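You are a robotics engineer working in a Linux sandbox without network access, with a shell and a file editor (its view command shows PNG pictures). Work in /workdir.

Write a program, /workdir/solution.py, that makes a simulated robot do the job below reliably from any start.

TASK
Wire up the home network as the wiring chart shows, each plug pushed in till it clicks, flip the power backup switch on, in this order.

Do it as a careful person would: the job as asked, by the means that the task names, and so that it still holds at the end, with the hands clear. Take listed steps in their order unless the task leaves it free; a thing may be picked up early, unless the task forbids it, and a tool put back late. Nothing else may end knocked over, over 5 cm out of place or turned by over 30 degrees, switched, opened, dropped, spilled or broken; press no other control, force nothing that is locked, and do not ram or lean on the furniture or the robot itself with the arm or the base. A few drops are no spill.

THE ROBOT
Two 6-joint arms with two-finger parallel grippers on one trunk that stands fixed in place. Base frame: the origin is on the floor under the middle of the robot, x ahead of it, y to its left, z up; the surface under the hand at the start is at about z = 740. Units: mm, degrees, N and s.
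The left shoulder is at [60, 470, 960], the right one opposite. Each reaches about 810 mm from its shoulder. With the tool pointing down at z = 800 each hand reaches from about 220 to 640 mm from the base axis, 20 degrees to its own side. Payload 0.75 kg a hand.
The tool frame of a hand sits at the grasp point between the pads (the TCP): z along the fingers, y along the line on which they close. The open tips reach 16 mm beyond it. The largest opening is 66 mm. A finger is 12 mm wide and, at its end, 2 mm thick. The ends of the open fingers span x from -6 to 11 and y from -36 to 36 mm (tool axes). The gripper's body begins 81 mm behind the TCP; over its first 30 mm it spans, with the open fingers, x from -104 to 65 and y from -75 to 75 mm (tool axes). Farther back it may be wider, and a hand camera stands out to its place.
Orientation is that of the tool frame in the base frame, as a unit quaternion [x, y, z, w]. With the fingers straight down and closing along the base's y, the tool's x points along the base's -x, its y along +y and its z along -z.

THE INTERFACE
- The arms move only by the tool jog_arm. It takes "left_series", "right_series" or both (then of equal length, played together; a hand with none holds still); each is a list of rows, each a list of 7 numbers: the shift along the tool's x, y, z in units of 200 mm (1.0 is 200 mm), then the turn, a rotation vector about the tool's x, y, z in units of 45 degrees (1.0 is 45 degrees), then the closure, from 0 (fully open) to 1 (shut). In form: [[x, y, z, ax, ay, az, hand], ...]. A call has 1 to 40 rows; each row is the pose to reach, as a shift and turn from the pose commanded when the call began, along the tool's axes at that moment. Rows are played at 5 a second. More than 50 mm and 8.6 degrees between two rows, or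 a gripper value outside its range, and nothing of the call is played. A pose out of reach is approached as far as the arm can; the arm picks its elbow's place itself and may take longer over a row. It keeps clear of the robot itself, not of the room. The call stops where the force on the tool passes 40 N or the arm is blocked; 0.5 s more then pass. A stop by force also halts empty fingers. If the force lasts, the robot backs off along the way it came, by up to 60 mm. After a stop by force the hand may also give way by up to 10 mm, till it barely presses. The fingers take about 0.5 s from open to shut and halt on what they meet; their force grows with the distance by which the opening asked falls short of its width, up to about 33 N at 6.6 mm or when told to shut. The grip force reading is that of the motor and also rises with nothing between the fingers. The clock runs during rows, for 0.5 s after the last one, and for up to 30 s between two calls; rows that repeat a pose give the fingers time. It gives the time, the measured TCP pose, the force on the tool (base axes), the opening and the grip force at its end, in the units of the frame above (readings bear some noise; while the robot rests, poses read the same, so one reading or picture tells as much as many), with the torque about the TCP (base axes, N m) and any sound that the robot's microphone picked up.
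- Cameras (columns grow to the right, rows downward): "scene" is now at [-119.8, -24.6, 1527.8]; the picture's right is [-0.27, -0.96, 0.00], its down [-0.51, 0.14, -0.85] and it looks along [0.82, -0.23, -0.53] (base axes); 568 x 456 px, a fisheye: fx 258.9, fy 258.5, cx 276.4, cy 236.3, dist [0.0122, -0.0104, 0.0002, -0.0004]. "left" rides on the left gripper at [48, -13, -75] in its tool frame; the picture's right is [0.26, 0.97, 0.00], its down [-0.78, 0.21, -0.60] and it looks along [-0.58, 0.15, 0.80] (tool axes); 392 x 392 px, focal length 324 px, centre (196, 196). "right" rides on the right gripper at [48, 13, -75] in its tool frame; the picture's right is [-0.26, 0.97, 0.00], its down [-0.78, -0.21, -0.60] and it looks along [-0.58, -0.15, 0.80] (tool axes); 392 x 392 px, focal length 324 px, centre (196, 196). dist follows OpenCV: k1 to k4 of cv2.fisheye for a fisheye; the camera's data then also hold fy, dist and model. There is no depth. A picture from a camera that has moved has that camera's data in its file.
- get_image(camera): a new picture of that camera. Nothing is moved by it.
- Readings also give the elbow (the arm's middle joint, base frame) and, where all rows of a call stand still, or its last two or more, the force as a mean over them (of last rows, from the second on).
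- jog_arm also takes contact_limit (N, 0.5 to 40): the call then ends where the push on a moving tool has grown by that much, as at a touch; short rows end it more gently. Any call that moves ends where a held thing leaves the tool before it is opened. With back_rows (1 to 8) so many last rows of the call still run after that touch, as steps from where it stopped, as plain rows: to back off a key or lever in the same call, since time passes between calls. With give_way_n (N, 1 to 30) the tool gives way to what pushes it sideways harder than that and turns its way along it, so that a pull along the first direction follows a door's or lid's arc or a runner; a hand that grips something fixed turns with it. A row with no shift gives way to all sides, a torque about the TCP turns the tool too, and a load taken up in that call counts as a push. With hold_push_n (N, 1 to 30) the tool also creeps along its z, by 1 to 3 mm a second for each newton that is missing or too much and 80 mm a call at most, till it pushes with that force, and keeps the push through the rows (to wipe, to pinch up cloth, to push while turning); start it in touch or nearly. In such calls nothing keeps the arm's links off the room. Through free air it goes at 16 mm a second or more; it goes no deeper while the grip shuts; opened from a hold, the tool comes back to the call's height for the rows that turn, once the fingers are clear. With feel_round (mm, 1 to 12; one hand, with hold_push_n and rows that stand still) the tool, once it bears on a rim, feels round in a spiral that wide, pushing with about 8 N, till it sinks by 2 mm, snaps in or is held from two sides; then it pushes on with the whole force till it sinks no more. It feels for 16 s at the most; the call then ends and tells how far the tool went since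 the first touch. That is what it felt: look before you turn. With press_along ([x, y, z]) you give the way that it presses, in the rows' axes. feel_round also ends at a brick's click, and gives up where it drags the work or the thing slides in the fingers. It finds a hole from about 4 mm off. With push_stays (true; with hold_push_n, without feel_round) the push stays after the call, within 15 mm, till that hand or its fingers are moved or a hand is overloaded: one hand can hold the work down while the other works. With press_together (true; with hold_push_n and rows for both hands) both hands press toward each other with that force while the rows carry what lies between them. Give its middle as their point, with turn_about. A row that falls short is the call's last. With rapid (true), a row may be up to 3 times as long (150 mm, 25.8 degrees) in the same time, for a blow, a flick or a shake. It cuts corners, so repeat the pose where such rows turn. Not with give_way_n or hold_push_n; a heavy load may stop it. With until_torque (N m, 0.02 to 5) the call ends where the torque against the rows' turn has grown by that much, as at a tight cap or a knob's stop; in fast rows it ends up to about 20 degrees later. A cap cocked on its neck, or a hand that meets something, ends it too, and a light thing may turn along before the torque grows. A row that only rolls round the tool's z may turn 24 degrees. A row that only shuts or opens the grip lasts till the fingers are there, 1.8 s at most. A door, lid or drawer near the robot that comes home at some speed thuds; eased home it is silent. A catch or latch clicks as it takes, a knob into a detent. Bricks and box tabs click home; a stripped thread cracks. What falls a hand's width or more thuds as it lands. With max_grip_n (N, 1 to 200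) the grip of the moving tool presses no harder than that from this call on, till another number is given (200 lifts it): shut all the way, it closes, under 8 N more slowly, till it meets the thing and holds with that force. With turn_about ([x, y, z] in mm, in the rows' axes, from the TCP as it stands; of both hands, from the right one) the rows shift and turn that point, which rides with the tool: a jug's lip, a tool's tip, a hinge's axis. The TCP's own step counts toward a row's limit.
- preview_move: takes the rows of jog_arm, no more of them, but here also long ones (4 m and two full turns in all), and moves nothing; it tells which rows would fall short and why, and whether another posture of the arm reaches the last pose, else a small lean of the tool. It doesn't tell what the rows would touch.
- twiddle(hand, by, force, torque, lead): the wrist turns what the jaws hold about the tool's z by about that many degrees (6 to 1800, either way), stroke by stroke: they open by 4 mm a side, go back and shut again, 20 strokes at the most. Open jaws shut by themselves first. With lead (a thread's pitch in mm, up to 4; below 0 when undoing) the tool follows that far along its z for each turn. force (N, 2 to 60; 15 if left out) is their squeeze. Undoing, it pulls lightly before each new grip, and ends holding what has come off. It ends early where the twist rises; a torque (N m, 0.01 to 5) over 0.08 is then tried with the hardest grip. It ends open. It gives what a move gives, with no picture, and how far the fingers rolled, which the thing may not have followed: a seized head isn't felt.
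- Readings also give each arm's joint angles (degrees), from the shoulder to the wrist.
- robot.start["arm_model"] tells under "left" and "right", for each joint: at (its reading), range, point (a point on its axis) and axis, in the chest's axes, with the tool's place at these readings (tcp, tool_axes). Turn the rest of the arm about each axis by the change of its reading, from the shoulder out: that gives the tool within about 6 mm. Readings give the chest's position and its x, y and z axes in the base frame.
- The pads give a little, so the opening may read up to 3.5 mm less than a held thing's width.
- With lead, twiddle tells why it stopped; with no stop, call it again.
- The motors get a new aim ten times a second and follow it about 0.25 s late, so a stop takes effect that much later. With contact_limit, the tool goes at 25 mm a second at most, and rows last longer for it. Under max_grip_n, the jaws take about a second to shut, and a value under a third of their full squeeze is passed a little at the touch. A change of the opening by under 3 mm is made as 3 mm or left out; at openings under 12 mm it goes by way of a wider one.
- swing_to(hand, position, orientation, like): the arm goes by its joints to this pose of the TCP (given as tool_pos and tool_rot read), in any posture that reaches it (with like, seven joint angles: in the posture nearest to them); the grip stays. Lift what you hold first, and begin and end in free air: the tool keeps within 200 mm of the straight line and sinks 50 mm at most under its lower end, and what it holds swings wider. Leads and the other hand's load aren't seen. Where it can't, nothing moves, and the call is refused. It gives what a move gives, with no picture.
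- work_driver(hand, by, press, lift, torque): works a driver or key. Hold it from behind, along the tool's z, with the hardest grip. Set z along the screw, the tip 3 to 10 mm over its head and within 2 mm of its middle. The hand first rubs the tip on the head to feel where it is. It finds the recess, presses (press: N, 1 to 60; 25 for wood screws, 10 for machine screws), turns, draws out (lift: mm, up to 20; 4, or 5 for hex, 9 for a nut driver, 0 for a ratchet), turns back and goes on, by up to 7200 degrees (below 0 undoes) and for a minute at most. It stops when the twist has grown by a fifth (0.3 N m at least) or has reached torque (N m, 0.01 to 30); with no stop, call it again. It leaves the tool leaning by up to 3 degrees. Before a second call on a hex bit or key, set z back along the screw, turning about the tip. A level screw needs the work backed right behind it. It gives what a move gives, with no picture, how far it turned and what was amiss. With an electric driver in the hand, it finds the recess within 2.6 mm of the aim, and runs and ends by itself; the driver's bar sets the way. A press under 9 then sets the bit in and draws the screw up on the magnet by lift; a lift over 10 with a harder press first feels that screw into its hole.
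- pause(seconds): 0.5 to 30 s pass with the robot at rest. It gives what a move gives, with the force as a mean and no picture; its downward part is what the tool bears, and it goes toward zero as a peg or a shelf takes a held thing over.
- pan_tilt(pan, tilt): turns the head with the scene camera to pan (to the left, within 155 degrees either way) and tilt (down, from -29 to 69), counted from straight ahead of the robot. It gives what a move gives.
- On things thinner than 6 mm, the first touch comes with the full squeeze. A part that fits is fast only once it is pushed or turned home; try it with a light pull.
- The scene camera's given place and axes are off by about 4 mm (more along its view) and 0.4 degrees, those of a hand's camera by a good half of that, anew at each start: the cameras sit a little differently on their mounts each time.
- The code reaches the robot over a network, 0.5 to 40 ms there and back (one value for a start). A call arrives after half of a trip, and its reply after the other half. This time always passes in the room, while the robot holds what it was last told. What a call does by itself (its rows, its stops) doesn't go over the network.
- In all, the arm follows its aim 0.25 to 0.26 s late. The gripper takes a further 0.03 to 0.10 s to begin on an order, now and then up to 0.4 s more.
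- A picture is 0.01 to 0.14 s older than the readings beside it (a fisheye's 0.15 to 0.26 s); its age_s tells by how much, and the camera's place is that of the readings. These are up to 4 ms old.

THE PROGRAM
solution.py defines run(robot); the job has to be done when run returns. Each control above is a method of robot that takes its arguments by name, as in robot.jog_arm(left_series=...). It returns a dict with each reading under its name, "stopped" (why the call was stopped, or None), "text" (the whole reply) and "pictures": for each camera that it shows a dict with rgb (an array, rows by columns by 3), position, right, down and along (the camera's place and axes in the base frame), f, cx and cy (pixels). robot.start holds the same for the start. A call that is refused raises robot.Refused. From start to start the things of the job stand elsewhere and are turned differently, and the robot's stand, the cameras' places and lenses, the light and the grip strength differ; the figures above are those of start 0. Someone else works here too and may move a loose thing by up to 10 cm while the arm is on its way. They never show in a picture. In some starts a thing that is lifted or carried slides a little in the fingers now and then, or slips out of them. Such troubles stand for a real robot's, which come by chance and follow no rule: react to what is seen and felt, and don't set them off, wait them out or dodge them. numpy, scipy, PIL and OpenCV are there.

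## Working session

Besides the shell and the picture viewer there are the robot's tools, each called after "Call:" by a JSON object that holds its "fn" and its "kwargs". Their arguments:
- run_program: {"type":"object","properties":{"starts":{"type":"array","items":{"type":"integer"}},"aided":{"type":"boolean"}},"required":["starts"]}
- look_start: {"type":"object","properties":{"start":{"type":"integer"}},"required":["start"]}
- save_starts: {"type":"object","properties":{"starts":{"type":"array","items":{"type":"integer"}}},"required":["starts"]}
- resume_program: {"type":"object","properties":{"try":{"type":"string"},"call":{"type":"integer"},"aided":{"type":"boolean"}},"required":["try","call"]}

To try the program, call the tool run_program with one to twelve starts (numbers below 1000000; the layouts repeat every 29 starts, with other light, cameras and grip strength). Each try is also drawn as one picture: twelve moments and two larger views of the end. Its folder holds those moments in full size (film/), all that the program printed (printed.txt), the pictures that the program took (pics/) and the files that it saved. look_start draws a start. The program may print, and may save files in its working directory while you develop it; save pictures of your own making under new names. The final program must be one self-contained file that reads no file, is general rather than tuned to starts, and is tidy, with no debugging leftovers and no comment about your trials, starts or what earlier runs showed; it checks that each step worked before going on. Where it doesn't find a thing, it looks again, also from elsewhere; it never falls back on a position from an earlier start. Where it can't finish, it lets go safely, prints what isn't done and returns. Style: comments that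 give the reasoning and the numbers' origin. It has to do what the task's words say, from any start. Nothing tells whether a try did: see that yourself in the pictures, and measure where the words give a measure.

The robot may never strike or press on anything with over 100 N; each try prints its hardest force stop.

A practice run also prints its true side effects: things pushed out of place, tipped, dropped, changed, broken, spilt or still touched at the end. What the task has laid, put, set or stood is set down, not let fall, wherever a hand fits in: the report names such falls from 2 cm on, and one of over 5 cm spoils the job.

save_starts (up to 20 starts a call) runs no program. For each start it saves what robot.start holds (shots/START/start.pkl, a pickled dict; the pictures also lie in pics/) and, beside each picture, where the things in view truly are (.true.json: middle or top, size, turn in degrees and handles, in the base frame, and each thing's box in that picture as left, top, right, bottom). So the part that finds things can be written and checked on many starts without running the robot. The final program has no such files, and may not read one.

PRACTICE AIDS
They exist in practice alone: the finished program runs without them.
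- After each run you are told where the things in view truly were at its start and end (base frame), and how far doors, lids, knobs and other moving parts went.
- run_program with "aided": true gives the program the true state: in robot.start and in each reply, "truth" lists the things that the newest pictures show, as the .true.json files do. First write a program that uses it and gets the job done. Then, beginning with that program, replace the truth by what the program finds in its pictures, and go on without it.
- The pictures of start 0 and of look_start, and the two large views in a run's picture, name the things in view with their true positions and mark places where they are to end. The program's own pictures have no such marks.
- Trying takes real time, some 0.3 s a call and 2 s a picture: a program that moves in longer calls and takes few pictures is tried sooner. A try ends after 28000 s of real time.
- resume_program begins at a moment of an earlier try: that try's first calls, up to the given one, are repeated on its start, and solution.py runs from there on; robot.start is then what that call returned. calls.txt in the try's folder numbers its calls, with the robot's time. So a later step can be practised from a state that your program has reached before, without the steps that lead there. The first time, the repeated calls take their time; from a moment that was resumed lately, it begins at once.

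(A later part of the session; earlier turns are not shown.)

```bash
cd /workdir; cat src/p3_plugs.py src/p4_plan.py
```

```text
# ------------------------------------------------------------------------------------------------
# Seeing plugs and leads
# ------------------------------------------------------------------------------------------------
# A plug is a rounded box with a metal nose in front and a tapered sleeve behind.  Its frame sits in
# the middle of the box, with x toward the nose.  Sizes come from silhouettes in close pictures.
Shape = namedtuple('Shape', 'width height rounding nose')
SHAPES = {'net': Shape(14, 13, 1.5, 13), 'usb': Shape(16, 10.4, 1.5, 9),
          'dc': Shape(11.4, 11.4, 2.7, 10), 'jack': Shape(10, 10, 2.6, 14)}
BODY, SLEEVE, CABLE = 28.0, 10.0, 4.5
# Each colour relative to the wood, in the plane of log(red / green) and log(blue / green): the
# sector that it falls in (degrees) and how far out it lies.  Shade moves a pixel little in there.
TINTS = {'yellow': (-120, -68, .75), 'orange': (-68, 25, .58), 'purple': (35, 98, .93),
         'blue': (98, 160, 1.15), 'green': (160, 240, .92)}
GREY = np.float32([-.17, .34])  # where black plastic and bare metal lie in that plane
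PLAN = np.stack(np.mgrid[-342:10, -455:465], -1)        # the table before the row, mm by mm
ALONG = np.arange(-22, 27, 2)   # stations along a plug at which its surroundings are noted

# A loose plug: the free room to its left and right, and whether a cable lies over it, by station.
Sighting = namedtuple('Sighting', 'colour pose room covered view')


def shape_of(colour):
    return SHAPES[CHART[colour][0]]


def ramp(value, low, high):
    return np.clip((value - low) / (high - low), 0, 1)


def lattice(xs, ys, zs):
    return np.stack(np.meshgrid(xs, ys, zs, indexing='ij'), -1).reshape(-1, 3).astype(float)


def plan_at(height):
    return np.dstack([PLAN, np.full(PLAN.shape[:2], height)])


@cache
def solids(colour):
    """Point clouds whose convex hulls are a plug's body, sleeve and nose."""
    shape = shape_of(colour)
    ball = lattice(*[[-1, -.45, -.01, .01, .45, 1]] * 3)
    ball = ball[np.abs(ball).max(1) == 1]
    core = np.array([BODY, shape.width, shape.height]) / 2 - shape.rounding
    body = np.sign(ball) * core + shape.rounding * ball / np.linalg.norm(ball, axis=1)[:, None]
    around = np.linspace(0, 2 * np.pi, 24, endpoint=False)
    sleeve = [np.c_[x + 0 * around, radius * np.cos(around), radius * np.sin(around)]
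              for x, radius in ((-BODY / 2, 4.2), (-BODY / 2 - SLEEVE, 2.8))]
    y, z = np.divide(HOLES[CHART[colour][0]], 2)
    return body, np.vstack(sleeve), lattice([BODY / 2, BODY / 2 + shape.nose], [-y, y], [-z, z])


def silhouette(camera, colour, plug, margin):
    """The pixels that a plug covers, and those within a margin of them."""
    mask = np.zeros((PIXELS, PIXELS), np.uint8)
    for part in solids(colour):
        points = apply(plug, part)
        if apply(inverse(camera), points)[:, 2].min() > 10:
            fill(mask, cv2.convexHull(project(camera, points).astype(np.float32))[:, 0])
    return cv2.dilate(mask, np.ones((2 * margin + 1,) * 2)) > 0


def outside_by(pixels, cloud):
    """How far pixels lie outside the convex hull of a cloud of pixels (inside: below zero)."""
    hull = cloud[cv2.convexHull(cloud.astype(np.float32), returnPoints=False)[:, 0]]
    edge = np.roll(hull, -1, 0) - hull
    normal = edge[:, ::-1] * [1, -1] / (np.linalg.norm(edge, axis=1)[:, None] + 1e-9)
    return (pixels @ normal.T - (cloud @ normal.T).max(0)).max(1)


class View:
    """A hand picture with its camera's pose, sorted into the leads' colours.

    Only the known pixels count: those not hidden by the fingers or by plugs in their sockets.
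    """

    def __init__(self, rgb, camera, known, holding=False):
        self.camera, self.known, self.holding = camera, known, holding
        way = PIXEL_RAYS @ camera[:3, :3].T
        spot = camera[:3, 3] + way * (camera[2, 3] / np.maximum(-way[..., 2:], 1e-3))
        # The wood reaches from the table's near edge to the board and to the next bench.
        self.table = known & (spot[..., 0] > -342) & (spot[..., 0] < 2) & (spot[..., 1] > -455)
        smooth = cv2.GaussianBlur(rgb.astype(np.float32), (0, 0), .7) + 8     # 8 tames dark noise
        wood = np.median(smooth[self.table if self.table.sum() > 2000 else known], 0)
        light = np.log(smooth / wood)
        tint = light[..., ::2] - light[..., 1:2]
        hue = (np.degrees(np.arctan2(tint[..., 1], tint[..., 0])) + 120) % 360 - 120
        depth = np.hypot(tint[..., 0], tint[..., 1])
        self.share = {colour: ramp(depth / full, .1, .9) * ramp(hue, low - 6, low + 6)
                      * ramp(hue, high + 6, high - 6) for colour, (low, high, full) in TINTS.items()}
        coloured = np.max(list(self.share.values()), 0)
        # Black plastic may be glossy and shaded wood dark, so black is told by its lack of the
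        # wood's warmth.  The wood's own is found by closing over anything narrower than 24 mm.
        warmth = np.exp(light[..., ::2] - GREY) @ np.float32([1, -1])
        size = int(np.clip(24 * FOCAL / camera[2, 3], 15, 91)) | 1
        around = cv2.morphologyEx(cv2.blur(warmth * (known & (coloured < .3)), (3, 3)),
                                  cv2.MORPH_CLOSE, np.ones((size, size)))
        self.share['black'] = (ramp(warmth / np.maximum(around, .05), .85, -.05)
                               * ramp(cv2.dilate(coloured, None), .8, .55)
                               * ramp(light[..., 1], .05, -.2))     # metal is brighter than wood
        # From near, the shade beside a cable is half black; from afar, so is a black cable.
        black = np.interp(camera[2, 3], (180, 280), (.75, .45))
        self.lead = {colour: share > (black if colour == 'black' else .5)
                     for colour, share in self.share.items()}

    def foreign(self, colour):
        """Pixels of other leads, which may lie over a plug of this colour."""
        others = np.max([self.share[name] for name in TINTS if name != colour], 0)
        return cv2.dilate((others > .6).astype(np.uint8), np.ones((5, 5))) > 0

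    def usable(self, colour):
        """The pixels that tell where a plug is; only a held one is seen against the devices."""
        return (self.known if self.holding else self.table) & ~self.foreign(colour)

    def at(self, image, points):
        """An image of this view, read where a 2-D array of points in the row frame appears."""
        return sample(image.astype(np.float32), project(self.camera, points))

    def shows(self, plug):
        """Whether a plug lying there would be in full view, and from steep enough above."""
        way = plug[:3, 3] - self.camera[:3, 3]
        extent = apply(plug, lattice(np.arange(-28, 23, 4), [-9, 0, 9], [0]))
        return self.at(self.known, extent[None]).mean() > .9 and np.hypot(*way[:2]) < -1.7 * way[2]

    def scale(self, plug):
        """Pixels per mm at a plug."""
        return FOCAL / np.linalg.norm(plug[:3, 3] - self.camera[:3, 3])

    def outside(self, pixels, plug, *parts):
        return np.min([outside_by(pixels, project(self.camera, apply(plug, part)))
                       for part in parts], 0)

    def near_body(self, pixels, colour, plug, margin):
        """The pixels around a plug's body; the far end of the sleeve, where the cable goes on,
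        is left out."""
        body, _, nose = solids(colour)
        scale = self.scale(plug)
        pixels = pixels[np.abs(pixels - project(self.camera, plug[:3, 3])).max(1) < 32 * scale]
        near = self.outside(pixels, plug, np.vstack([body, (-BODY / 2 - 4, 0, 0)])) < margin * scale
        if colour == 'black':           # the metal nose may look black as well
            near &= self.outside(pixels, plug, nose + [3, 0, 0]) > .5 * scale
        return pixels[near]

    def outline(self, colour):
        """The places between pixels at which a colour ends, other than behind something."""
        share, known = self.share[colour], self.usable(colour)
        edges = []
        for s, k, order in ((share, known, 1), (share.T, known.T, -1)):
            row, column = np.nonzero(((s[:, 1:] > .5) != (s[:, :-1] > .5)) & k[:, 1:] & k[:, :-1])
            a, b = s[row, column], s[row, column + 1]
            edges.append(np.c_[column + (.5 - a) / (b - a), row][:, ::order])
        return np.vstack(edges)

    def agreement(self, colour, plug):
        """How well a plug in this pose agrees with the picture, from 0 to 1."""
        pixels = self.near_body(np.argwhere(self.usable(colour)[::2, ::2])[:, ::-1] * 2, colour, plug, 3)
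        model = self.outside(pixels, plug, *solids(colour)[:2]) < 0
        seen = self.share[colour][pixels[:, 1], pixels[:, 0]] > .5
        # At least 160 square mm of it have to show; a pixel here stands for four.
        return (model & seen).sum() / max((model | seen).sum(), 40 * self.scale(plug) ** 2)

    def loose_plugs(self, colour):
        """The plugs of a colour that lie on the table."""
        shape = shape_of(colour)
        signs = (2 * ramp(self.share[colour], .35, .6) - 1) * self.usable(colour)
        plan = self.at(signs, plan_at(shape.height / 2))
        # Only a plug is 7 mm wide; there its pattern is tried in all directions: the colour on
        # the body and behind it, none of it beside the body and ahead of it.
        spots = np.argwhere(cv2.blur(plan, (7, 7))[::2, ::2] > .7)[:2000] * 2
        if not len(spots):
            return []
        w = shape.width / 2
        zones = [(np.arange(-12, 13, 2), np.linspace(1.5 - w, w - 1.5, 4), .4),
                 (np.arange(-32, -15, 2), [-1, 1], .15), (np.arange(20, 33, 2), [-3, 0, 3], -.25),
                 (np.arange(-22, 12, 4), [-w - 4, w + 4], -.2)]
        pattern = np.vstack([lattice(xs, ys, [weight / len(xs) / len(ys)]) for xs, ys, weight in zones])
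        yaws = np.arange(-180, 180, 10)
        scores = np.array([sample(plan, (spots[:, None] + pattern[:, :2] @ turn(z=yaw)[:2, :2].T)
                                  [..., ::-1]) @ pattern[:, 2] for yaw in yaws])
        fits, found = [], []
        while scores.max() > .5 and len(fits) < 12:
            k, n = np.unravel_index(scores.argmax(), scores.shape)
            guess = pose((*PLAN[tuple(spots[n])], 0), turn(z=yaws[k]))
            plug, agreement = fit_lying(colour, [self], guess, lean=2)
            fits.append((agreement + scores[k, n] / 2, agreement, plug))
            scores[np.ix_(np.cos(np.radians(yaws - yaws[k])) > 0,
                          np.linalg.norm(spots - spots[n], axis=1) < 12)] = 0
        spine = lattice(np.arange(-14, 15, 2), [0], [0])
        for _, agreement, plug in sorted(fits, key=lambda fit: -fit[0]):
            if agreement > .7 and all(np.linalg.norm(apply(inverse(other) @ plug, spine) / [17, 7, 99],
                                                     axis=1).min() > 1 for other in found):
                found.append(plug)
        return [self.sighting(colour, plug) for plug in found if self.shows(plug)]

    def sighting(self, colour, plug):
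        shape = shape_of(colour)
        others = (np.any(list(self.lead.values()), 0) & self.table
                  & ~silhouette(self.camera, colour, plug, 2))
        flat = pose((*plug[:2, 3], 0), turn(z=heading(plug)))
        away = np.arange(15)
        room = []
        for side in (1, -1):
            flank = apply(flat, lattice(ALONG, side * (shape.width / 2 + away), [CABLE / 2]))
            taken = self.at(others, flank.reshape(len(ALONG), -1, 3)) > .5
            taken = taken[:, 1:] & taken[:, :-1]        # anything thinner is a rim of shadow
            room.append(np.where(taken.any(1), taken.argmax(1), away[-1]))
        top = apply(flat, lattice(ALONG, [-3, 0, 3], [shape.height + 1])).reshape(len(ALONG), -1, 3)
        covered = self.at(self.foreign(colour), top).max(1) > .5
        if colour != 'black':           # near the nose, black can't be told from its metal
            covered |= (self.at(self.lead['black'], top).max(1) > .5) & (ALONG < BODY / 2 - 3)
        return Sighting(colour, plug, np.array(room), covered, self)


def fit_plug(colour, views, place, prior, sigma, reach=3.0):
    """Fits the numbers that place() makes a pose of to a plug's outline in some views.

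    The prior may be up to `reach` mm off.  Returns the pose and its agreement with the pictures.
    """
    parts, outlines = solids(colour)[:2], [view.outline(colour) for view in views]
    # Blur and shade swell or shrink an outline by about half a pixel; that is fitted along.
    x = prior = np.r_[prior, np.zeros(len(views))]
    sigma = np.r_[sigma, np.full(len(views), .5)]
    coarse = np.array([1, .7, .5, .35]) * reach * views[-1].scale(place(*x[:6]))
    for margin, scales in ((reach + 4, coarse), (4, (1.5, 1, .7, .7))):
        near = [view.near_body(outline, colour, place(*x[:6]), margin)
                for view, outline in zip(views, outlines)]

        def residuals(x):
            return np.concatenate([view.outside(pixels, place(*x[:6]), *parts) - swell
                                   for view, pixels, swell in zip(views, near, x[6:])])

        # Neighbouring points of an outline share their errors: all together count as some 30.
        weight = np.sqrt(30 * len(views) / (sum(map(len, near)) + 1))
        x = robust_fit(residuals, x, prior, sigma * weight, scales)
    plug = place(*x[:6])
    return plug, np.mean([view.agreement(colour, plug) for view in views])


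def fit_lying(colour, views, guess, lean, roll=0.0):
    """Fits a loose plug.  Its cable may hold it tilted by about `lean`, and rolled by twice that."""
    def resting(x, y, lift, roll, tilt, yaw):
        axes = turn(z=yaw) @ turn(y=tilt) @ turn(x=roll)
        lowest = (np.vstack(solids(colour)) @ axes[2]).min()
        return pose((x, y, max(lift, lift / 10) - lowest), axes)     # it can't sink into the table

    return fit_plug(colour, views, resting, (*guess[:2, 3], 0, roll, 0, heading(guess)),
                    (5, 5, lean / 8, 2 * lean, lean, 10))


def fit_held(colour, view, plug, doubt=1.5):
    """Fits a plug in the fingers.  One picture tells little about its distance, so that is kept."""
    sight = apply(inverse(plug), view.camera[:3, 3])
    axes = turn(y=np.degrees(np.arctan2(sight[0], sight[2])))
    return fit_plug(colour, [view], lambda *x: plug @ pose(axes @ x[:3], turn(*x[3:])), np.zeros(6),
                    (doubt, .5, doubt / 10, .5, doubt, 1.5), 2 * doubt)


def fit_seated(colour, view, plug):
    """Fits a plug that sticks in a socket, where it can only have come out along its length."""
    return fit_plug(colour, [view], lambda *x: plug @ pose(x[:3], turn(*x[3:])), np.zeros(6),
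                    (6, 1, .3, 1, 1, 1), 5)

# ------------------------------------------------------------------------------------------------
# Planning grasps
# ------------------------------------------------------------------------------------------------
# At a pitch of 22 the fingers' front edges are upright and stay clear of a device's front; at 42
# the back of the hand is still 15 mm over the cables.  The more pitch, the farther the reach; near
# the shoulder it takes less, or the wrist would be straight.
PITCHES = (22, 26, 30, 34, 38, 42, 14)
# A way to take a plug.  With no socket it serves only to lay the plug down in a better place.
Grasp = namedtuple('Grasp', 'cost arm tool opening socket')


def home(socket):
    """The pose of a plug that is pushed home: its body touches the device."""
    return pose((-BODY / 2, SOCKET_Y[socket], SOCKET_Z))


def keyed(colour):
    return CHART[colour][0] in ('net', 'usb')


def hold(colour, pitch, along=0.0):
    """The tool in the frame of a plug, with the fingertips 1.2 mm over the plug's underside."""
    tips = apply(tool_pose((0, 0, 0), 0, pitch), FINGER[2:4])
    return tool_pose((along - tips[:, 0].mean(), 0,
                      1.2 - shape_of(colour).height / 2 - tips[:, 2].min()), 0, pitch)


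def lowest_tip(tool, opening):
    return min(apply(tool, finger_outline(opening, side)[1:4])[:, 2].min() for side in (-1, 1))


def roll_of(plug):
    return np.degrees(np.arctan2(plug[2, 1], plug[2, 2]))


def hand_points(opening):
    """Points on the fingers and on the gripper's body, in tool axes, from the description."""
    fingers = [lattice(np.linspace(-2 - 35 * t, TIP_BACK + 19.5 * t, 3),
                       np.outer([-1, 1], opening / 2 + np.array([0, 2.1 + 40 * t])).ravel(),
                       [TIP_Z - (TIP_Z + 81) * t]) for t in np.linspace(0, 1, 14)]
    body = lattice(np.linspace(-104, 68, 9), np.linspace(-75, 75, 9), [-78, -111])
    return np.vstack(fingers + [body])


def obstacles(sockets):
    """Boxes (low and high corner) that the hand keeps out of, given the sockets that hold plugs."""
    boxes = [[(0, d.y - d.width / 2, 0), (d.depth, d.y + d.width / 2, BOARD + d.height + 3)]
             for d in DEVICES.values()]
    boxes += [[(4, -438, 0), (115, 338, BOARD)],
              [(85, -90, 0), (115, 90, 135)],           # the router's aerials
              [(135, -999, 0), (999, 999, 400)],        # the chart behind the row
              [(-400, 465, 0), (135, 999, 65)]]         # other people's things to the left
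    boxes += [[(-BODY - SLEEVE, SOCKET_Y[s] - 8, SOCKET_Z - 7), (0, SOCKET_Y[s] + 8, SOCKET_Z + 7)]
              for s in sockets]
    return np.array(boxes, float)


def collides(tool, opening, boxes, margin=2.0):
    points = apply(tool, hand_points(opening))[:, None]
    return bool(((points > boxes[:, 0] - margin) & (points < boxes[:, 1] + margin)).all(-1).any())


def finger_places(sighting):
    """Where the fingers may come down: cost, place along the plug, height, room left and right."""
    places = []
    for along in (0, -3, 3, -6, 6, -9):
        under = (ALONG >= along - 10) & (ALONG <= along + 7)    # a finger's length at cable height
        room = sighting.room[:, under].min(1)
        cost = abs(along) / 20 + 6 * sighting.covered[under].any() + sighting.covered.any()
        if room.min() >= 4:     # enough for the tip, whose slanted back then pushes a cable away
            places.append((cost + max(0, 9 - room.min()) / 4, along, 1.2, np.clip(room - 2, 2, 8)))
        places.append((cost + 3 - room.min() / 10, along, CABLE + .7, np.array([5, 5])))
    return places


def tool_at(sighting, pitch, along, low, room):
    """The tool's pose and opening for taking a plug, with the fingertips `low` over the table."""
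    shape, roll = shape_of(sighting.colour), roll_of(sighting.pose)
    # The fingers right a plug that is rolled by 20 degrees but jam on its corners from 30 on, so
    # the hand leans by the rest; at 40 degrees the gripper's body comes down to the cables.
    lean = np.sign(roll) * np.clip(abs(roll) - 18, 0, 40)
    rest = np.radians(abs(roll - lean))
    room = np.minimum(room, max(4, 8 - abs(lean) / 2))
    opening = shape.width * np.cos(rest) + (shape.height - 2 * shape.rounding) * np.sin(rest) + room.sum()
    frame = sighting.pose @ pose(axes=turn(x=lean - roll)) @ pose((0, (room[0] - room[1]) / 2, 0))
    tool = frame @ hold(sighting.colour, pitch, along)
    return pose(frame[:3, 2] / frame[2, 2] * max(0, low - lowest_tip(tool, opening))) @ tool, opening


# ------------------------------------------------------------------------------------------------
# Planning to drag a lead
# ------------------------------------------------------------------------------------------------
# A loose lead lies as a U.  Pinched at its bend and dragged, it follows like a trailer.
# A Drag holds the bend's places, how far the U has turned at each, and how far it is pushed together.
Drag = namedtuple('Drag', 'places turns squeeze')
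EDGE = -330                     # the bend stays on the table, whose near edge is at -348


def on_plan(image, places, outside=0.0):
    """A map of the table, read at an array of places."""
    return sample(image.astype(np.float32), (np.atleast_2d(places) - PLAN[0, 0])[None, :, ::-1], outside)[0]


def widened(mask, by):
    return cv2.distanceTransform(np.uint8(mask < .5), cv2.DIST_L2, 3) <= by


def under_loop(colour):
    """The part of the table that a lead hangs over when both its ends are plugged in."""
    left, right = (SOCKET_Y[socket] for socket in CHART[colour][1:])
    # Finished loops reach 165 to 195 mm out from the row, and bulge to a width of 90 mm at least.
    size = (190, max(45, (left - right) / 2))
    inside = ((np.abs(PLAN - [0, (left + right) / 2]) / size) ** 2.5).sum(-1) < 1
    # Near the row the cables are high, where the fingers are 30 mm wider than at their tips.
    return inside | (PLAN[..., 0] > -100) & (PLAN[..., 1] < left + 35) & (PLAN[..., 1] > right - 35)


def drags(bend, front):
    """Ways to drag a U by its bend: back along its length, and then to either side."""
    length = np.linalg.norm(front - bend)
    ahead = (front - bend) / length
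    for x, aside in lattice(EDGE + np.array([0, 25, 50, 80]), np.arange(-330, 331, 30), [0])[:, :2]:
        corner = bend - ahead * max(0, bend[0] - x) / max(.7, ahead[0])
        places = np.vstack([np.linspace(bend, corner, 8)[:-1], np.linspace(corner, (x, corner[1] + aside), 25)])
        turns, squeeze, trailing = [], 0, front
        for place in places:
            way = trailing - place
            squeeze = max(squeeze, length - np.linalg.norm(way))
            trailing = place + way * min(1, length / np.linalg.norm(way))
            turns.append(np.degrees(np.arctan2(way @ [-ahead[1], ahead[0]], way @ ahead)))
        yield Drag(places, np.array(turns), squeeze)


def dragged(points, drag, k=-1):
    """Where points of the U are at a step of the drag."""
    return drag.places[k] + (points - drag.places[0]) @ turn(z=drag.turns[k])[:2, :2].T


def pinch(place, yaw, pitch, lean):
    """The tool with its fingertips on the table at a place, leaning toward the row by `lean`."""
    tool = pose(axes=turn(y=lean)) @ tool_pose((0, 0, 0), yaw, pitch)
    lowest = min(apply(tool, FINGER[2:4]), key=lambda corner: corner[2])
    return pose((*place, 0) - lowest) @ tool
```

```bash
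cd /workdir; sed -n 1,380p src/p5_job.py
```

```text
# ------------------------------------------------------------------------------------------------
# The job
# ------------------------------------------------------------------------------------------------
# The rocker switch, by triangulation: its near end, which is pressed for on, and the red mark on
# its far end when it is off and when it is on.
ROCKER, MARK_OFF, MARK_ON = np.array([(51, 160, 75), (66, 160, 74.2), (64, 160, 77.5)])
# A plug in the fingers: its pose in the tool frame, as last seen and when the fingers had just
# shut; the socket that it is meant for; and its pose where it was taken.
Held = namedtuple('Held', 'colour pose gripped socket origin')


class Job:
    def __init__(self, robot):
        self.robot = robot
        self.arms = [Arm(robot, hand, pose()) for hand in ('left', 'right')]
        self.active = None
        self.middle = 0.0               # the row's y straight ahead of the robot
        self.seated = {}                # socket: colour
        self.loose = []                 # Sightings
        self.traces = {colour: np.zeros(PLAN.shape[:2], np.float32) for colour in CHART}
        self.bad_pinches = []           # places at which a cable could not be gripped
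        self.held = None
        self.switched = False

    # ---- getting to know the place

    def prepare(self):
        """Finds the row, then lets each arm learn its errors from pictures of it."""
        for arm in self.arms:           # out of the scene camera's way
            arm.move(tool_pose((300, 420 * arm.side, TABLE_Z + 310)))
        for pan, tilt in ((0, 48), (-15, 40), (15, 55)):
            self.robot.pan_tilt(pan=pan, tilt=tilt)
            row, score = find_row(self.robot.get_image(camera='scene')['pictures']['scene'])
            if score > .6:
                break
        else:
            raise Setback('the row of devices was not found')
        self.middle = -row[1, 3]
        for arm in self.arms:
            arm.row = row
            arm.adopt(arm.errors)
        for arm in self.arms[::-1]:
            self.use(arm)
            self.calibrate(arm)

    def calibrate(self, arm):
        # From high and safe to low and close, with all joints at various angles.
        views = [tool_pose((x, self.middle + y * arm.side, z), yaw * arm.side, pitch)
                 for x, y, z, yaw, pitch in (
                     (-150, 250, 170, 0, 10), (-100, 330, 130, -25, 5), (-110, 300, 70, -20, 30),
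                     (-80, 200, 65, 20, 20), (-140, 130, 120, 25, 25), (-90, 60, 110, -20, 25),
                     (-60, 30, 60, 0, 35), (-160, 50, 70, -15, 20))]
        arm.move(views[0])
        pictures = []
        for opening in (30, FULL_OPENING):
            arm.grip(opening)
            pictures.append((arm.picture(), arm.opening))
        arm.measure_mount(pictures)
        for view in views:
            arm.move(view)
            arm.orient(arm.picture(), arm.unhidden())
        if len(arm.fixes) < 5:
            raise Setback(f'the {arm.hand} hand could not make out the row')

    def park(self, arm):
        arm.travel(tool_pose((-220, self.middle + 420 * arm.side, 250)))

    def use(self, arm):
        """Only one arm works at a time; the other waits high up on its own side."""
        if self.active not in (None, arm):
            self.park(self.active)
        self.active = arm

    # ---- looking

    def observe(self, sockets_too=False):
        """Takes a picture with the working hand, and learns from the row in it."""
        arm = self.active
        rgb, known = arm.picture(), arm.unhidden()
        for socket, colour in self.seated.items():
            known &= ~silhouette(arm.camera, colour, home(socket), 4)
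        own = self.held and silhouette(arm.camera, self.held.colour, arm.tool @ self.held.pose, 8)
        arm.orient(rgb, known & ~own if self.held else known)
        return View(rgb, arm.camera, arm.unhidden() if sockets_too else known, sockets_too or bool(self.held))

    def face(self, point, distance, yaws=(0,), arms=None, steepest=-20):
        """Brings a hand's camera over a point, as steeply as it can be.  Tells whether one can."""
        arms = arms or sorted(self.arms, key=lambda arm: -arm.side * (point[1] - self.middle))
        for pitch, turned, arm in ((p, y, a) for p in range(steepest, 41, 10) for a in arms
                                   for y in (*yaws, -25 * a.side)):
            tool = tool_pose((0, 0, 0), turned, pitch)
            # The fingers hide the lower part of the picture, so the point goes above its middle.
            tool = pose(point - apply(tool @ arm.mount, (0, -.1 * distance, distance))) @ tool
            if tool[2, 3] > 65 and arm.reaches(tool) and not collides(
                    tool, FULL_OPENING, obstacles(self.seated), 12):
                self.use(arm)
                arm.travel(tool)
                if arm.opening < 50:
                    arm.grip(FULL_OPENING)
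                return True
        return False

    def look(self, point, *how):
        """Looks down on a point and notes what lies around it.  Returns the View, or None."""
        if not self.face(np.array(point, float), *how):
            return None
        view = self.observe()
        seen = view.at(view.table, plan_at(CABLE)) > .9
        for colour, trace in self.traces.items():
            trace[seen] = view.at(view.lead[colour], plan_at(CABLE))[seen]
        found = [plug for colour in CHART if self.open_sockets(colour)
                 for plug in view.loose_plugs(colour)]
        self.loose = found + [old for old in self.loose if not view.shows(old.pose) and not any(
            new.colour == old.colour and np.linalg.norm((new.pose - old.pose)[:2, 3]) < 25
            for new in found)]
        return view

    def open_sockets(self, colour):
        return [socket for socket in CHART[colour][1:] if socket not in self.seated]

    def sighted(self, colour):
        return [plug for plug in self.loose if plug.colour == colour]

    def forget(self, colour):
        self.loose = [plug for plug in self.loose if plug.colour != colour]
        self.traces[colour][:] = 0

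    def search(self, colour, places, yaw=0.0):
        """Looks at one place after another till no loose plug of this colour is missing."""
        for x, y in places:
            if len(self.sighted(colour)) >= len(self.open_sockets(colour)):
                return
            self.look((x, y, 0), 290, [yaw])

    def sweep(self, colour, count):
        """Searches the whole table, each time from other places and directions."""
        x, shift, yaw = ((-115, 75, 0), (-235, 0, 0), (-70, -50, -40), (-160, 40, 40))[count % 4]
        goal = SOCKET_Y[self.open_sockets(colour)[0]]
        ys = sorted(np.arange(-380, 400, 150) + shift, key=lambda y: abs(y - goal))
        self.search(colour, [(x, y) for y in ys], yaw)

    def survey(self):
        # Pictures from 290 mm span 340 mm, so places 150 mm apart show everything twice.
        for y in np.arange(370, -400, -150):
            for x in (-250, -115):
                self.look((x, y, 0), 290)

    def course(self, colour):
        """The places that a lead covers: the largest patch of its colour, bridged where others
        cross it.  That leaves out shadows which pass for black."""
        mask = cv2.morphologyEx((self.traces[colour] > .5).astype(np.uint8), cv2.MORPH_OPEN, np.ones((2, 2)))
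        labels = cv2.connectedComponents(cv2.dilate(mask, np.ones((17, 17))))[1] * mask
        return PLAN[labels == np.bincount(labels[labels > 0], minlength=2)[1:].argmax() + 1]

    def clutter(self, colour):
        """A map of what is in a lead's way: the other leads, and all under the finished ones."""
        others = sum(trace for name, trace in self.traces.items() if name != colour)
        loops = [under_loop(name) for name in CHART if name != colour and not self.open_sockets(name)]
        return np.clip(others + sum(loops), 0, 1)

    # ---- dragging leads into the open

    def open_end(self, colour):
        """The place midway between a loose lead's plugs."""
        plugs, course = [plug.pose[:2, 3] for plug in self.sighted(colour)], self.course(colour)
        return np.mean(plugs if len(plugs) == 2 else course[course[:, 0] > course[:, 0].max() - 50], 0)

    def pinch_pose(self, arm, yaw, pitch, place, leans):
        """The hand on a cable; near the robot it has to lean away from the trunk.  Or None."""
        tools = (pinch(place, yaw, pitch, lean) for lean in leans)
        return next((tool for tool in tools if arm.reaches(tool, WRIST_REACH - 10)
                     and not collides(tool, 20, obstacles([]))), None)

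    def pinches(self, colour, arms):
        """Places near a U's bend, best first, each with the arms, yaws and pitches to pinch it."""
        course = self.course(colour)
        merit = (np.linalg.norm(course - self.open_end(colour), axis=1)
                 - 400 * on_plan(cv2.blur(self.clutter(colour), (25, 25)), course)
                 - 5 * np.maximum(0, EDGE - course[:, 0]))
        for place in self.bad_pinches:
            merit[np.linalg.norm(course - place, axis=1) < 15] = 0
        while merit.max() > 80:         # nearer to the plugs, the U no longer follows as a whole
            near = np.linalg.norm(course - course[merit.argmax()], axis=1) < 11
            merit[near] = 0
            place = course[near].mean(0)
            along = np.linalg.svd(course[near] - place)[2][0]
            direction = np.degrees(np.arctan2(along[1], along[0]))
            # Of the two ways round, the hand takes the one that points away from its own side.
            ways = [(arm, wrapped(2 * (direction + 70 * arm.side)) / 2 - 70 * arm.side, pitch)
                    for pitch in (0, 20, -20, 35)
                    for arm in sorted(arms, key=lambda arm: -arm.side * (place[1] - self.middle))]
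            # Leaning by more than 10 degrees, the upper finger would pass over the cable.
            ways = [way for way in ways if self.pinch_pose(*way, place, (0, 10)) is not None]
            if ways:
                yield place, ways

    def useful_drags(self, colour, bend, avoid):
        """The drags that leave a lead's plugs easier to take than now, best first.

        The lead has to get off the places that are marked in the map `avoid`.
        """
        course, front, clutter = self.course(colour), self.open_end(colour), self.clutter(colour)
        ends = course[np.linalg.norm(course - bend, axis=1) > np.linalg.norm(front - bend) - 35]
        crowding, others = cv2.blur(clutter, (41, 41)), widened(clutter, 12)
        sockets = np.array([(0, SOCKET_Y[socket]) for socket in CHART[colour][1:]])
        _, helper, pitch = self.inserters(colour, CHART[colour][1])[0]

        def trouble(drag):
            plugs, whole = dragged(ends[::8], drag), dragged(course[::8], drag)
            middle = dragged(front, drag)
            pointing = middle - drag.places[-1]
            tool = tool_pose((*plugs.mean(0), 20), np.degrees(np.arctan2(pointing[1], pointing[0])), pitch)
            # When the first end is plugged in, the other one is pulled to within 220 mm of it.
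            way = max(sockets - middle, key=np.linalg.norm)
            pulled = plugs + way * max(0, 1 - 220 / np.linalg.norm(way))
            return (30 * on_plan(crowding, plugs, 1).mean() + 6 * on_plan(clutter, whole, 1).mean()
                    + 2.5 * on_plan(crowding, pulled, 1).mean() + max(0, np.linalg.norm(way) - 270) / 60
                    + ramp(helper.stretch(tool), WRIST_REACH - 60, WRIST_REACH)
                    + 3 * ramp(plugs[:, 0].min(), EDGE + 70, EDGE + 20)
                    + min(5, on_plan(avoid, whole).sum()))

        def effort(drag):
            sweeping = np.mean([on_plan(others, dragged(course[::8], drag, k)).mean() for k in range(11, 32, 4)])
            return (1 + np.linalg.norm(np.diff(drag.places, axis=0), axis=1).sum() / 600
                    + drag.squeeze / 15 + 10 * sweeping)

        as_it_lies = trouble(Drag([bend], [0], 0))
        options = [(trouble(drag) + effort(drag), drag) for drag in drags(bend, front)]
        return [drag for cost, drag in sorted(options, key=lambda option: option[0])[:25] if cost < as_it_lies]

    def plan_drag(self, colour, avoid, arms):
        """The arm and its poses for dragging a lead to a better place, or None."""
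        if len(self.course(colour)) < 400:      # less than a third of a lead
            return None
        for bend, ways in islice(self.pinches(colour, arms), 3):
            options = self.useful_drags(colour, bend, avoid)
            if not options:
                break
            for drag, (arm, yaw, pitch) in product(options, ways):
                tools = list(takewhile(lambda tool: tool is not None, (
                    self.pinch_pose(arm, yaw + drag.turns[k], pitch, drag.places[k], (0, 10, 20, 30))
                    for k in (31, 23, 15, 7, 0))))
                if len(tools) == 5:
                    return arm, tools[::-1]
        return None

    def draw_out(self, colour, avoid):
        """Drags a lead by its bend, if that helps.  Tells whether it touched the lead."""
        plan = self.plan_drag(colour, avoid, self.arms)
        if plan:
            arm, tools = plan
            self.look((*tools[0][:2, 3], 0), 220, [arm.yaw(tools[0])], [arm])
            plan = self.plan_drag(colour, avoid, [arm])
        if plan is None:
            return False
        arm, tools = plan
        front = self.open_end(colour)
        try:
            self.drag(arm, tools)
        except Setback as setback:
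            print(f'{colour} lead: {setback}')
            self.bad_pinches.append(tools[0][:2, 3])
        bend = apply(arm.tool, (0, 0, TIP_Z))[:2]
        plugs = apply(arm.tool @ inverse(tools[0]), (*front, 0))[:2]
        self.forget(colour)
        self.let_go()
        self.look((*(bend + 2 * plugs) / 3, 0), 290)
        self.look((*(2 * bend + plugs) / 3, 0), 290)
        self.search(colour, [plugs, front])
        return True

    def drag(self, arm, tools):
        self.hover(arm, tools[0], 30)
        self.come_down(Grasp(0, arm, pose((0, 0, -1)) @ tools[0], 18, None), CABLE + 3)
        arm.grip(0)
        if not 1 < arm.opening < CABLE + 2:
            raise Setback(f'the fingers closed to {arm.opening:.1f} mm on the cable')
        for tool in tools:              # high enough for the fingertips to pass over plugs
            if np.linalg.norm(difference(pose((0, 0, 18)) @ tool, arm.tool)) > 10:
                arm.move(pose((0, 0, 18)) @ tool, step=12)
        arm.move(pose((0, 0, 4)) @ tools[-1], step=5)

    def make_room(self, colour, tries):
        """Drags a lead into the open, or another one off its plugs.  Tells whether it did."""
        # Only a plug, or cables side by side, fill two thirds of such a square.
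        plugs = cv2.blur(self.traces[colour], (13, 13)) > .67
        hampered = plugs & (len(self.sighted(colour)) < len(self.open_sockets(colour)))
        for plug in self.sighted(colour):
            if min(place[0] for place in finger_places(plug)) > 2:
                hampered |= np.linalg.norm(PLAN - plug.pose[:2, 3], axis=-1) < BODY / 2
        jobs = [] if keyed(colour) else [(colour, np.zeros_like(plugs))]
        jobs += [(other, widened(plugs, 25)) for other in CHART
                 if other != colour and (self.traces[other] * widened(hampered, 9)).sum() > 25]
        for name, avoid in jobs:
            if len(self.open_sockets(name)) == 2 and tries[name] < 3:
                tries[name] += 1
                if self.draw_out(name, avoid):
                    return True
        return False

    # ---- choosing

    def inserters(self, colour, socket):
        """The arms and pitches with which a plug can be pushed into a socket, best first."""
        ways = []
        for arm, pitch in product(self.arms, PITCHES):
            tool = home(socket) @ hold(colour, pitch)
            cost = abs(pitch - PITCHES[0]) / 100 + max(0, arm.stretch(tool) - 555) / 25
            if cost < 1.7 and arm.reaches(tool, 600) and not collides(tool, 20, obstacles([])):
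                ways.append((cost, arm, pitch))
        return sorted(ways, key=lambda way: way[0])

    def socket_for(self, plug):
        """The socket for a plug, and how far (0 to 1) it has to cross its own lead to get there.

        The left end of a U gets the left socket.  An end that is carried across the other one
        twists the lead, which then rolls that one over or stands up in a coil.
        """
        sockets = self.open_sockets(plug.colour)
        rest = [other.pose[:2, 3] for other in self.sighted(plug.colour)
                if other is not plug] or self.course(plug.colour)
        if len(sockets) == 1 or not len(rest):
            return sockets[0], 0.0
        left = turn(z=heading(plug.pose))[:2, 1]
        side = np.copysign(1, (plug.pose[:2, 3] - np.mean(rest, 0)) @ left)
        socket = max(sockets, key=lambda socket: side * SOCKET_Y[socket])
        return socket, ramp(side * (plug.pose[:2, 3] - home(socket)[:2, 3]) @ left, 0, 90)

    def plan_grasp(self, plug, socket, arms=None):
        """The cheapest grasp of a loose plug, or None."""
        boxes = obstacles(self.seated)
        ways = [(*way, socket) for way in self.inserters(plug.colour, socket)]
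        ways += [(2 + abs(pitch - 26) / 100, arm, pitch, None) for arm in self.arms
                 for pitch in (26, 34, 42, 10, 0, -15)]
        options = [(cost + effort, arm, aim if low < CABLE else None, (pitch, along, low, room))
                   for cost, along, low, room in finger_places(plug)
                   for effort, arm, pitch, aim in ways if arm in (arms or self.arms)]
        for cost, arm, aim, how in sorted(options, key=lambda option: option[0]):
            tool, opening = tool_at(plug, *how)
            if (arm.stretch(tool) < WRIST_REACH and not collides(tool, opening, boxes)
                    and arm.reaches(tool) and arm.reaches(pose((0, 0, 30)) @ tool, WRIST_REACH + 5)):
                return Grasp(cost, arm, tool, opening, aim)
        return None

    def choose(self, colour, close):
        """The end of a lead to take next, its socket and its grasp; or None."""
        choices = []
        for plug in self.sighted(colour):
            socket, crossing = self.socket_for(plug)
            grasp = self.plan_grasp(plug, socket)
            if grasp:                   # a plug in the close view needs no second look
                cost = grasp.cost + (12 if keyed(colour) else 5) * crossing - .6 * (plug.view is close)
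                choices.append((cost, plug, socket, grasp))
        return min(choices, key=lambda choice: choice[0])[1:] if choices else None

    # ---- taking and laying down

    def take(self, plug, socket, grasp):
        """Grips a plug that has just been looked at, and lifts it.  Returns the grasp used."""
        arm, colour = grasp.arm, plug.colour
        # The view from above gave the plug's place.  One from the side tells its tilt, which has
        # to be right within 3 degrees or the nose jams, and one from behind its roll.
        views = [plug.view]
        yaws = sorted(heading(plug.pose) + np.array([-65, 65]),
                      key=lambda yaw: abs(wrapped(yaw - arm.bearing(grasp.tool))))
        if self.face(plug.pose[:3, 3], 200, yaws, [arm], 0):
            views.append(self.observe())
        self.hover(arm, grasp.tool, 28)
        views.append(self.observe())
        lying, agreement = max((fit_lying(colour, views, plug.pose, 8, roll) for roll in (-15, 15)),
                               key=lambda fit: fit[1])
        if agreement < .7:
            raise Setback('the plug is no longer where it was')
        grasp = self.plan_grasp(plug._replace(pose=lying), socket, [arm])
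        if grasp is None:
            raise Setback('the plug lies so that the hand can\'t take it')
        self.come_down(grasp, shape_of(colour).height)
        self.seize(colour, lying, socket)
```

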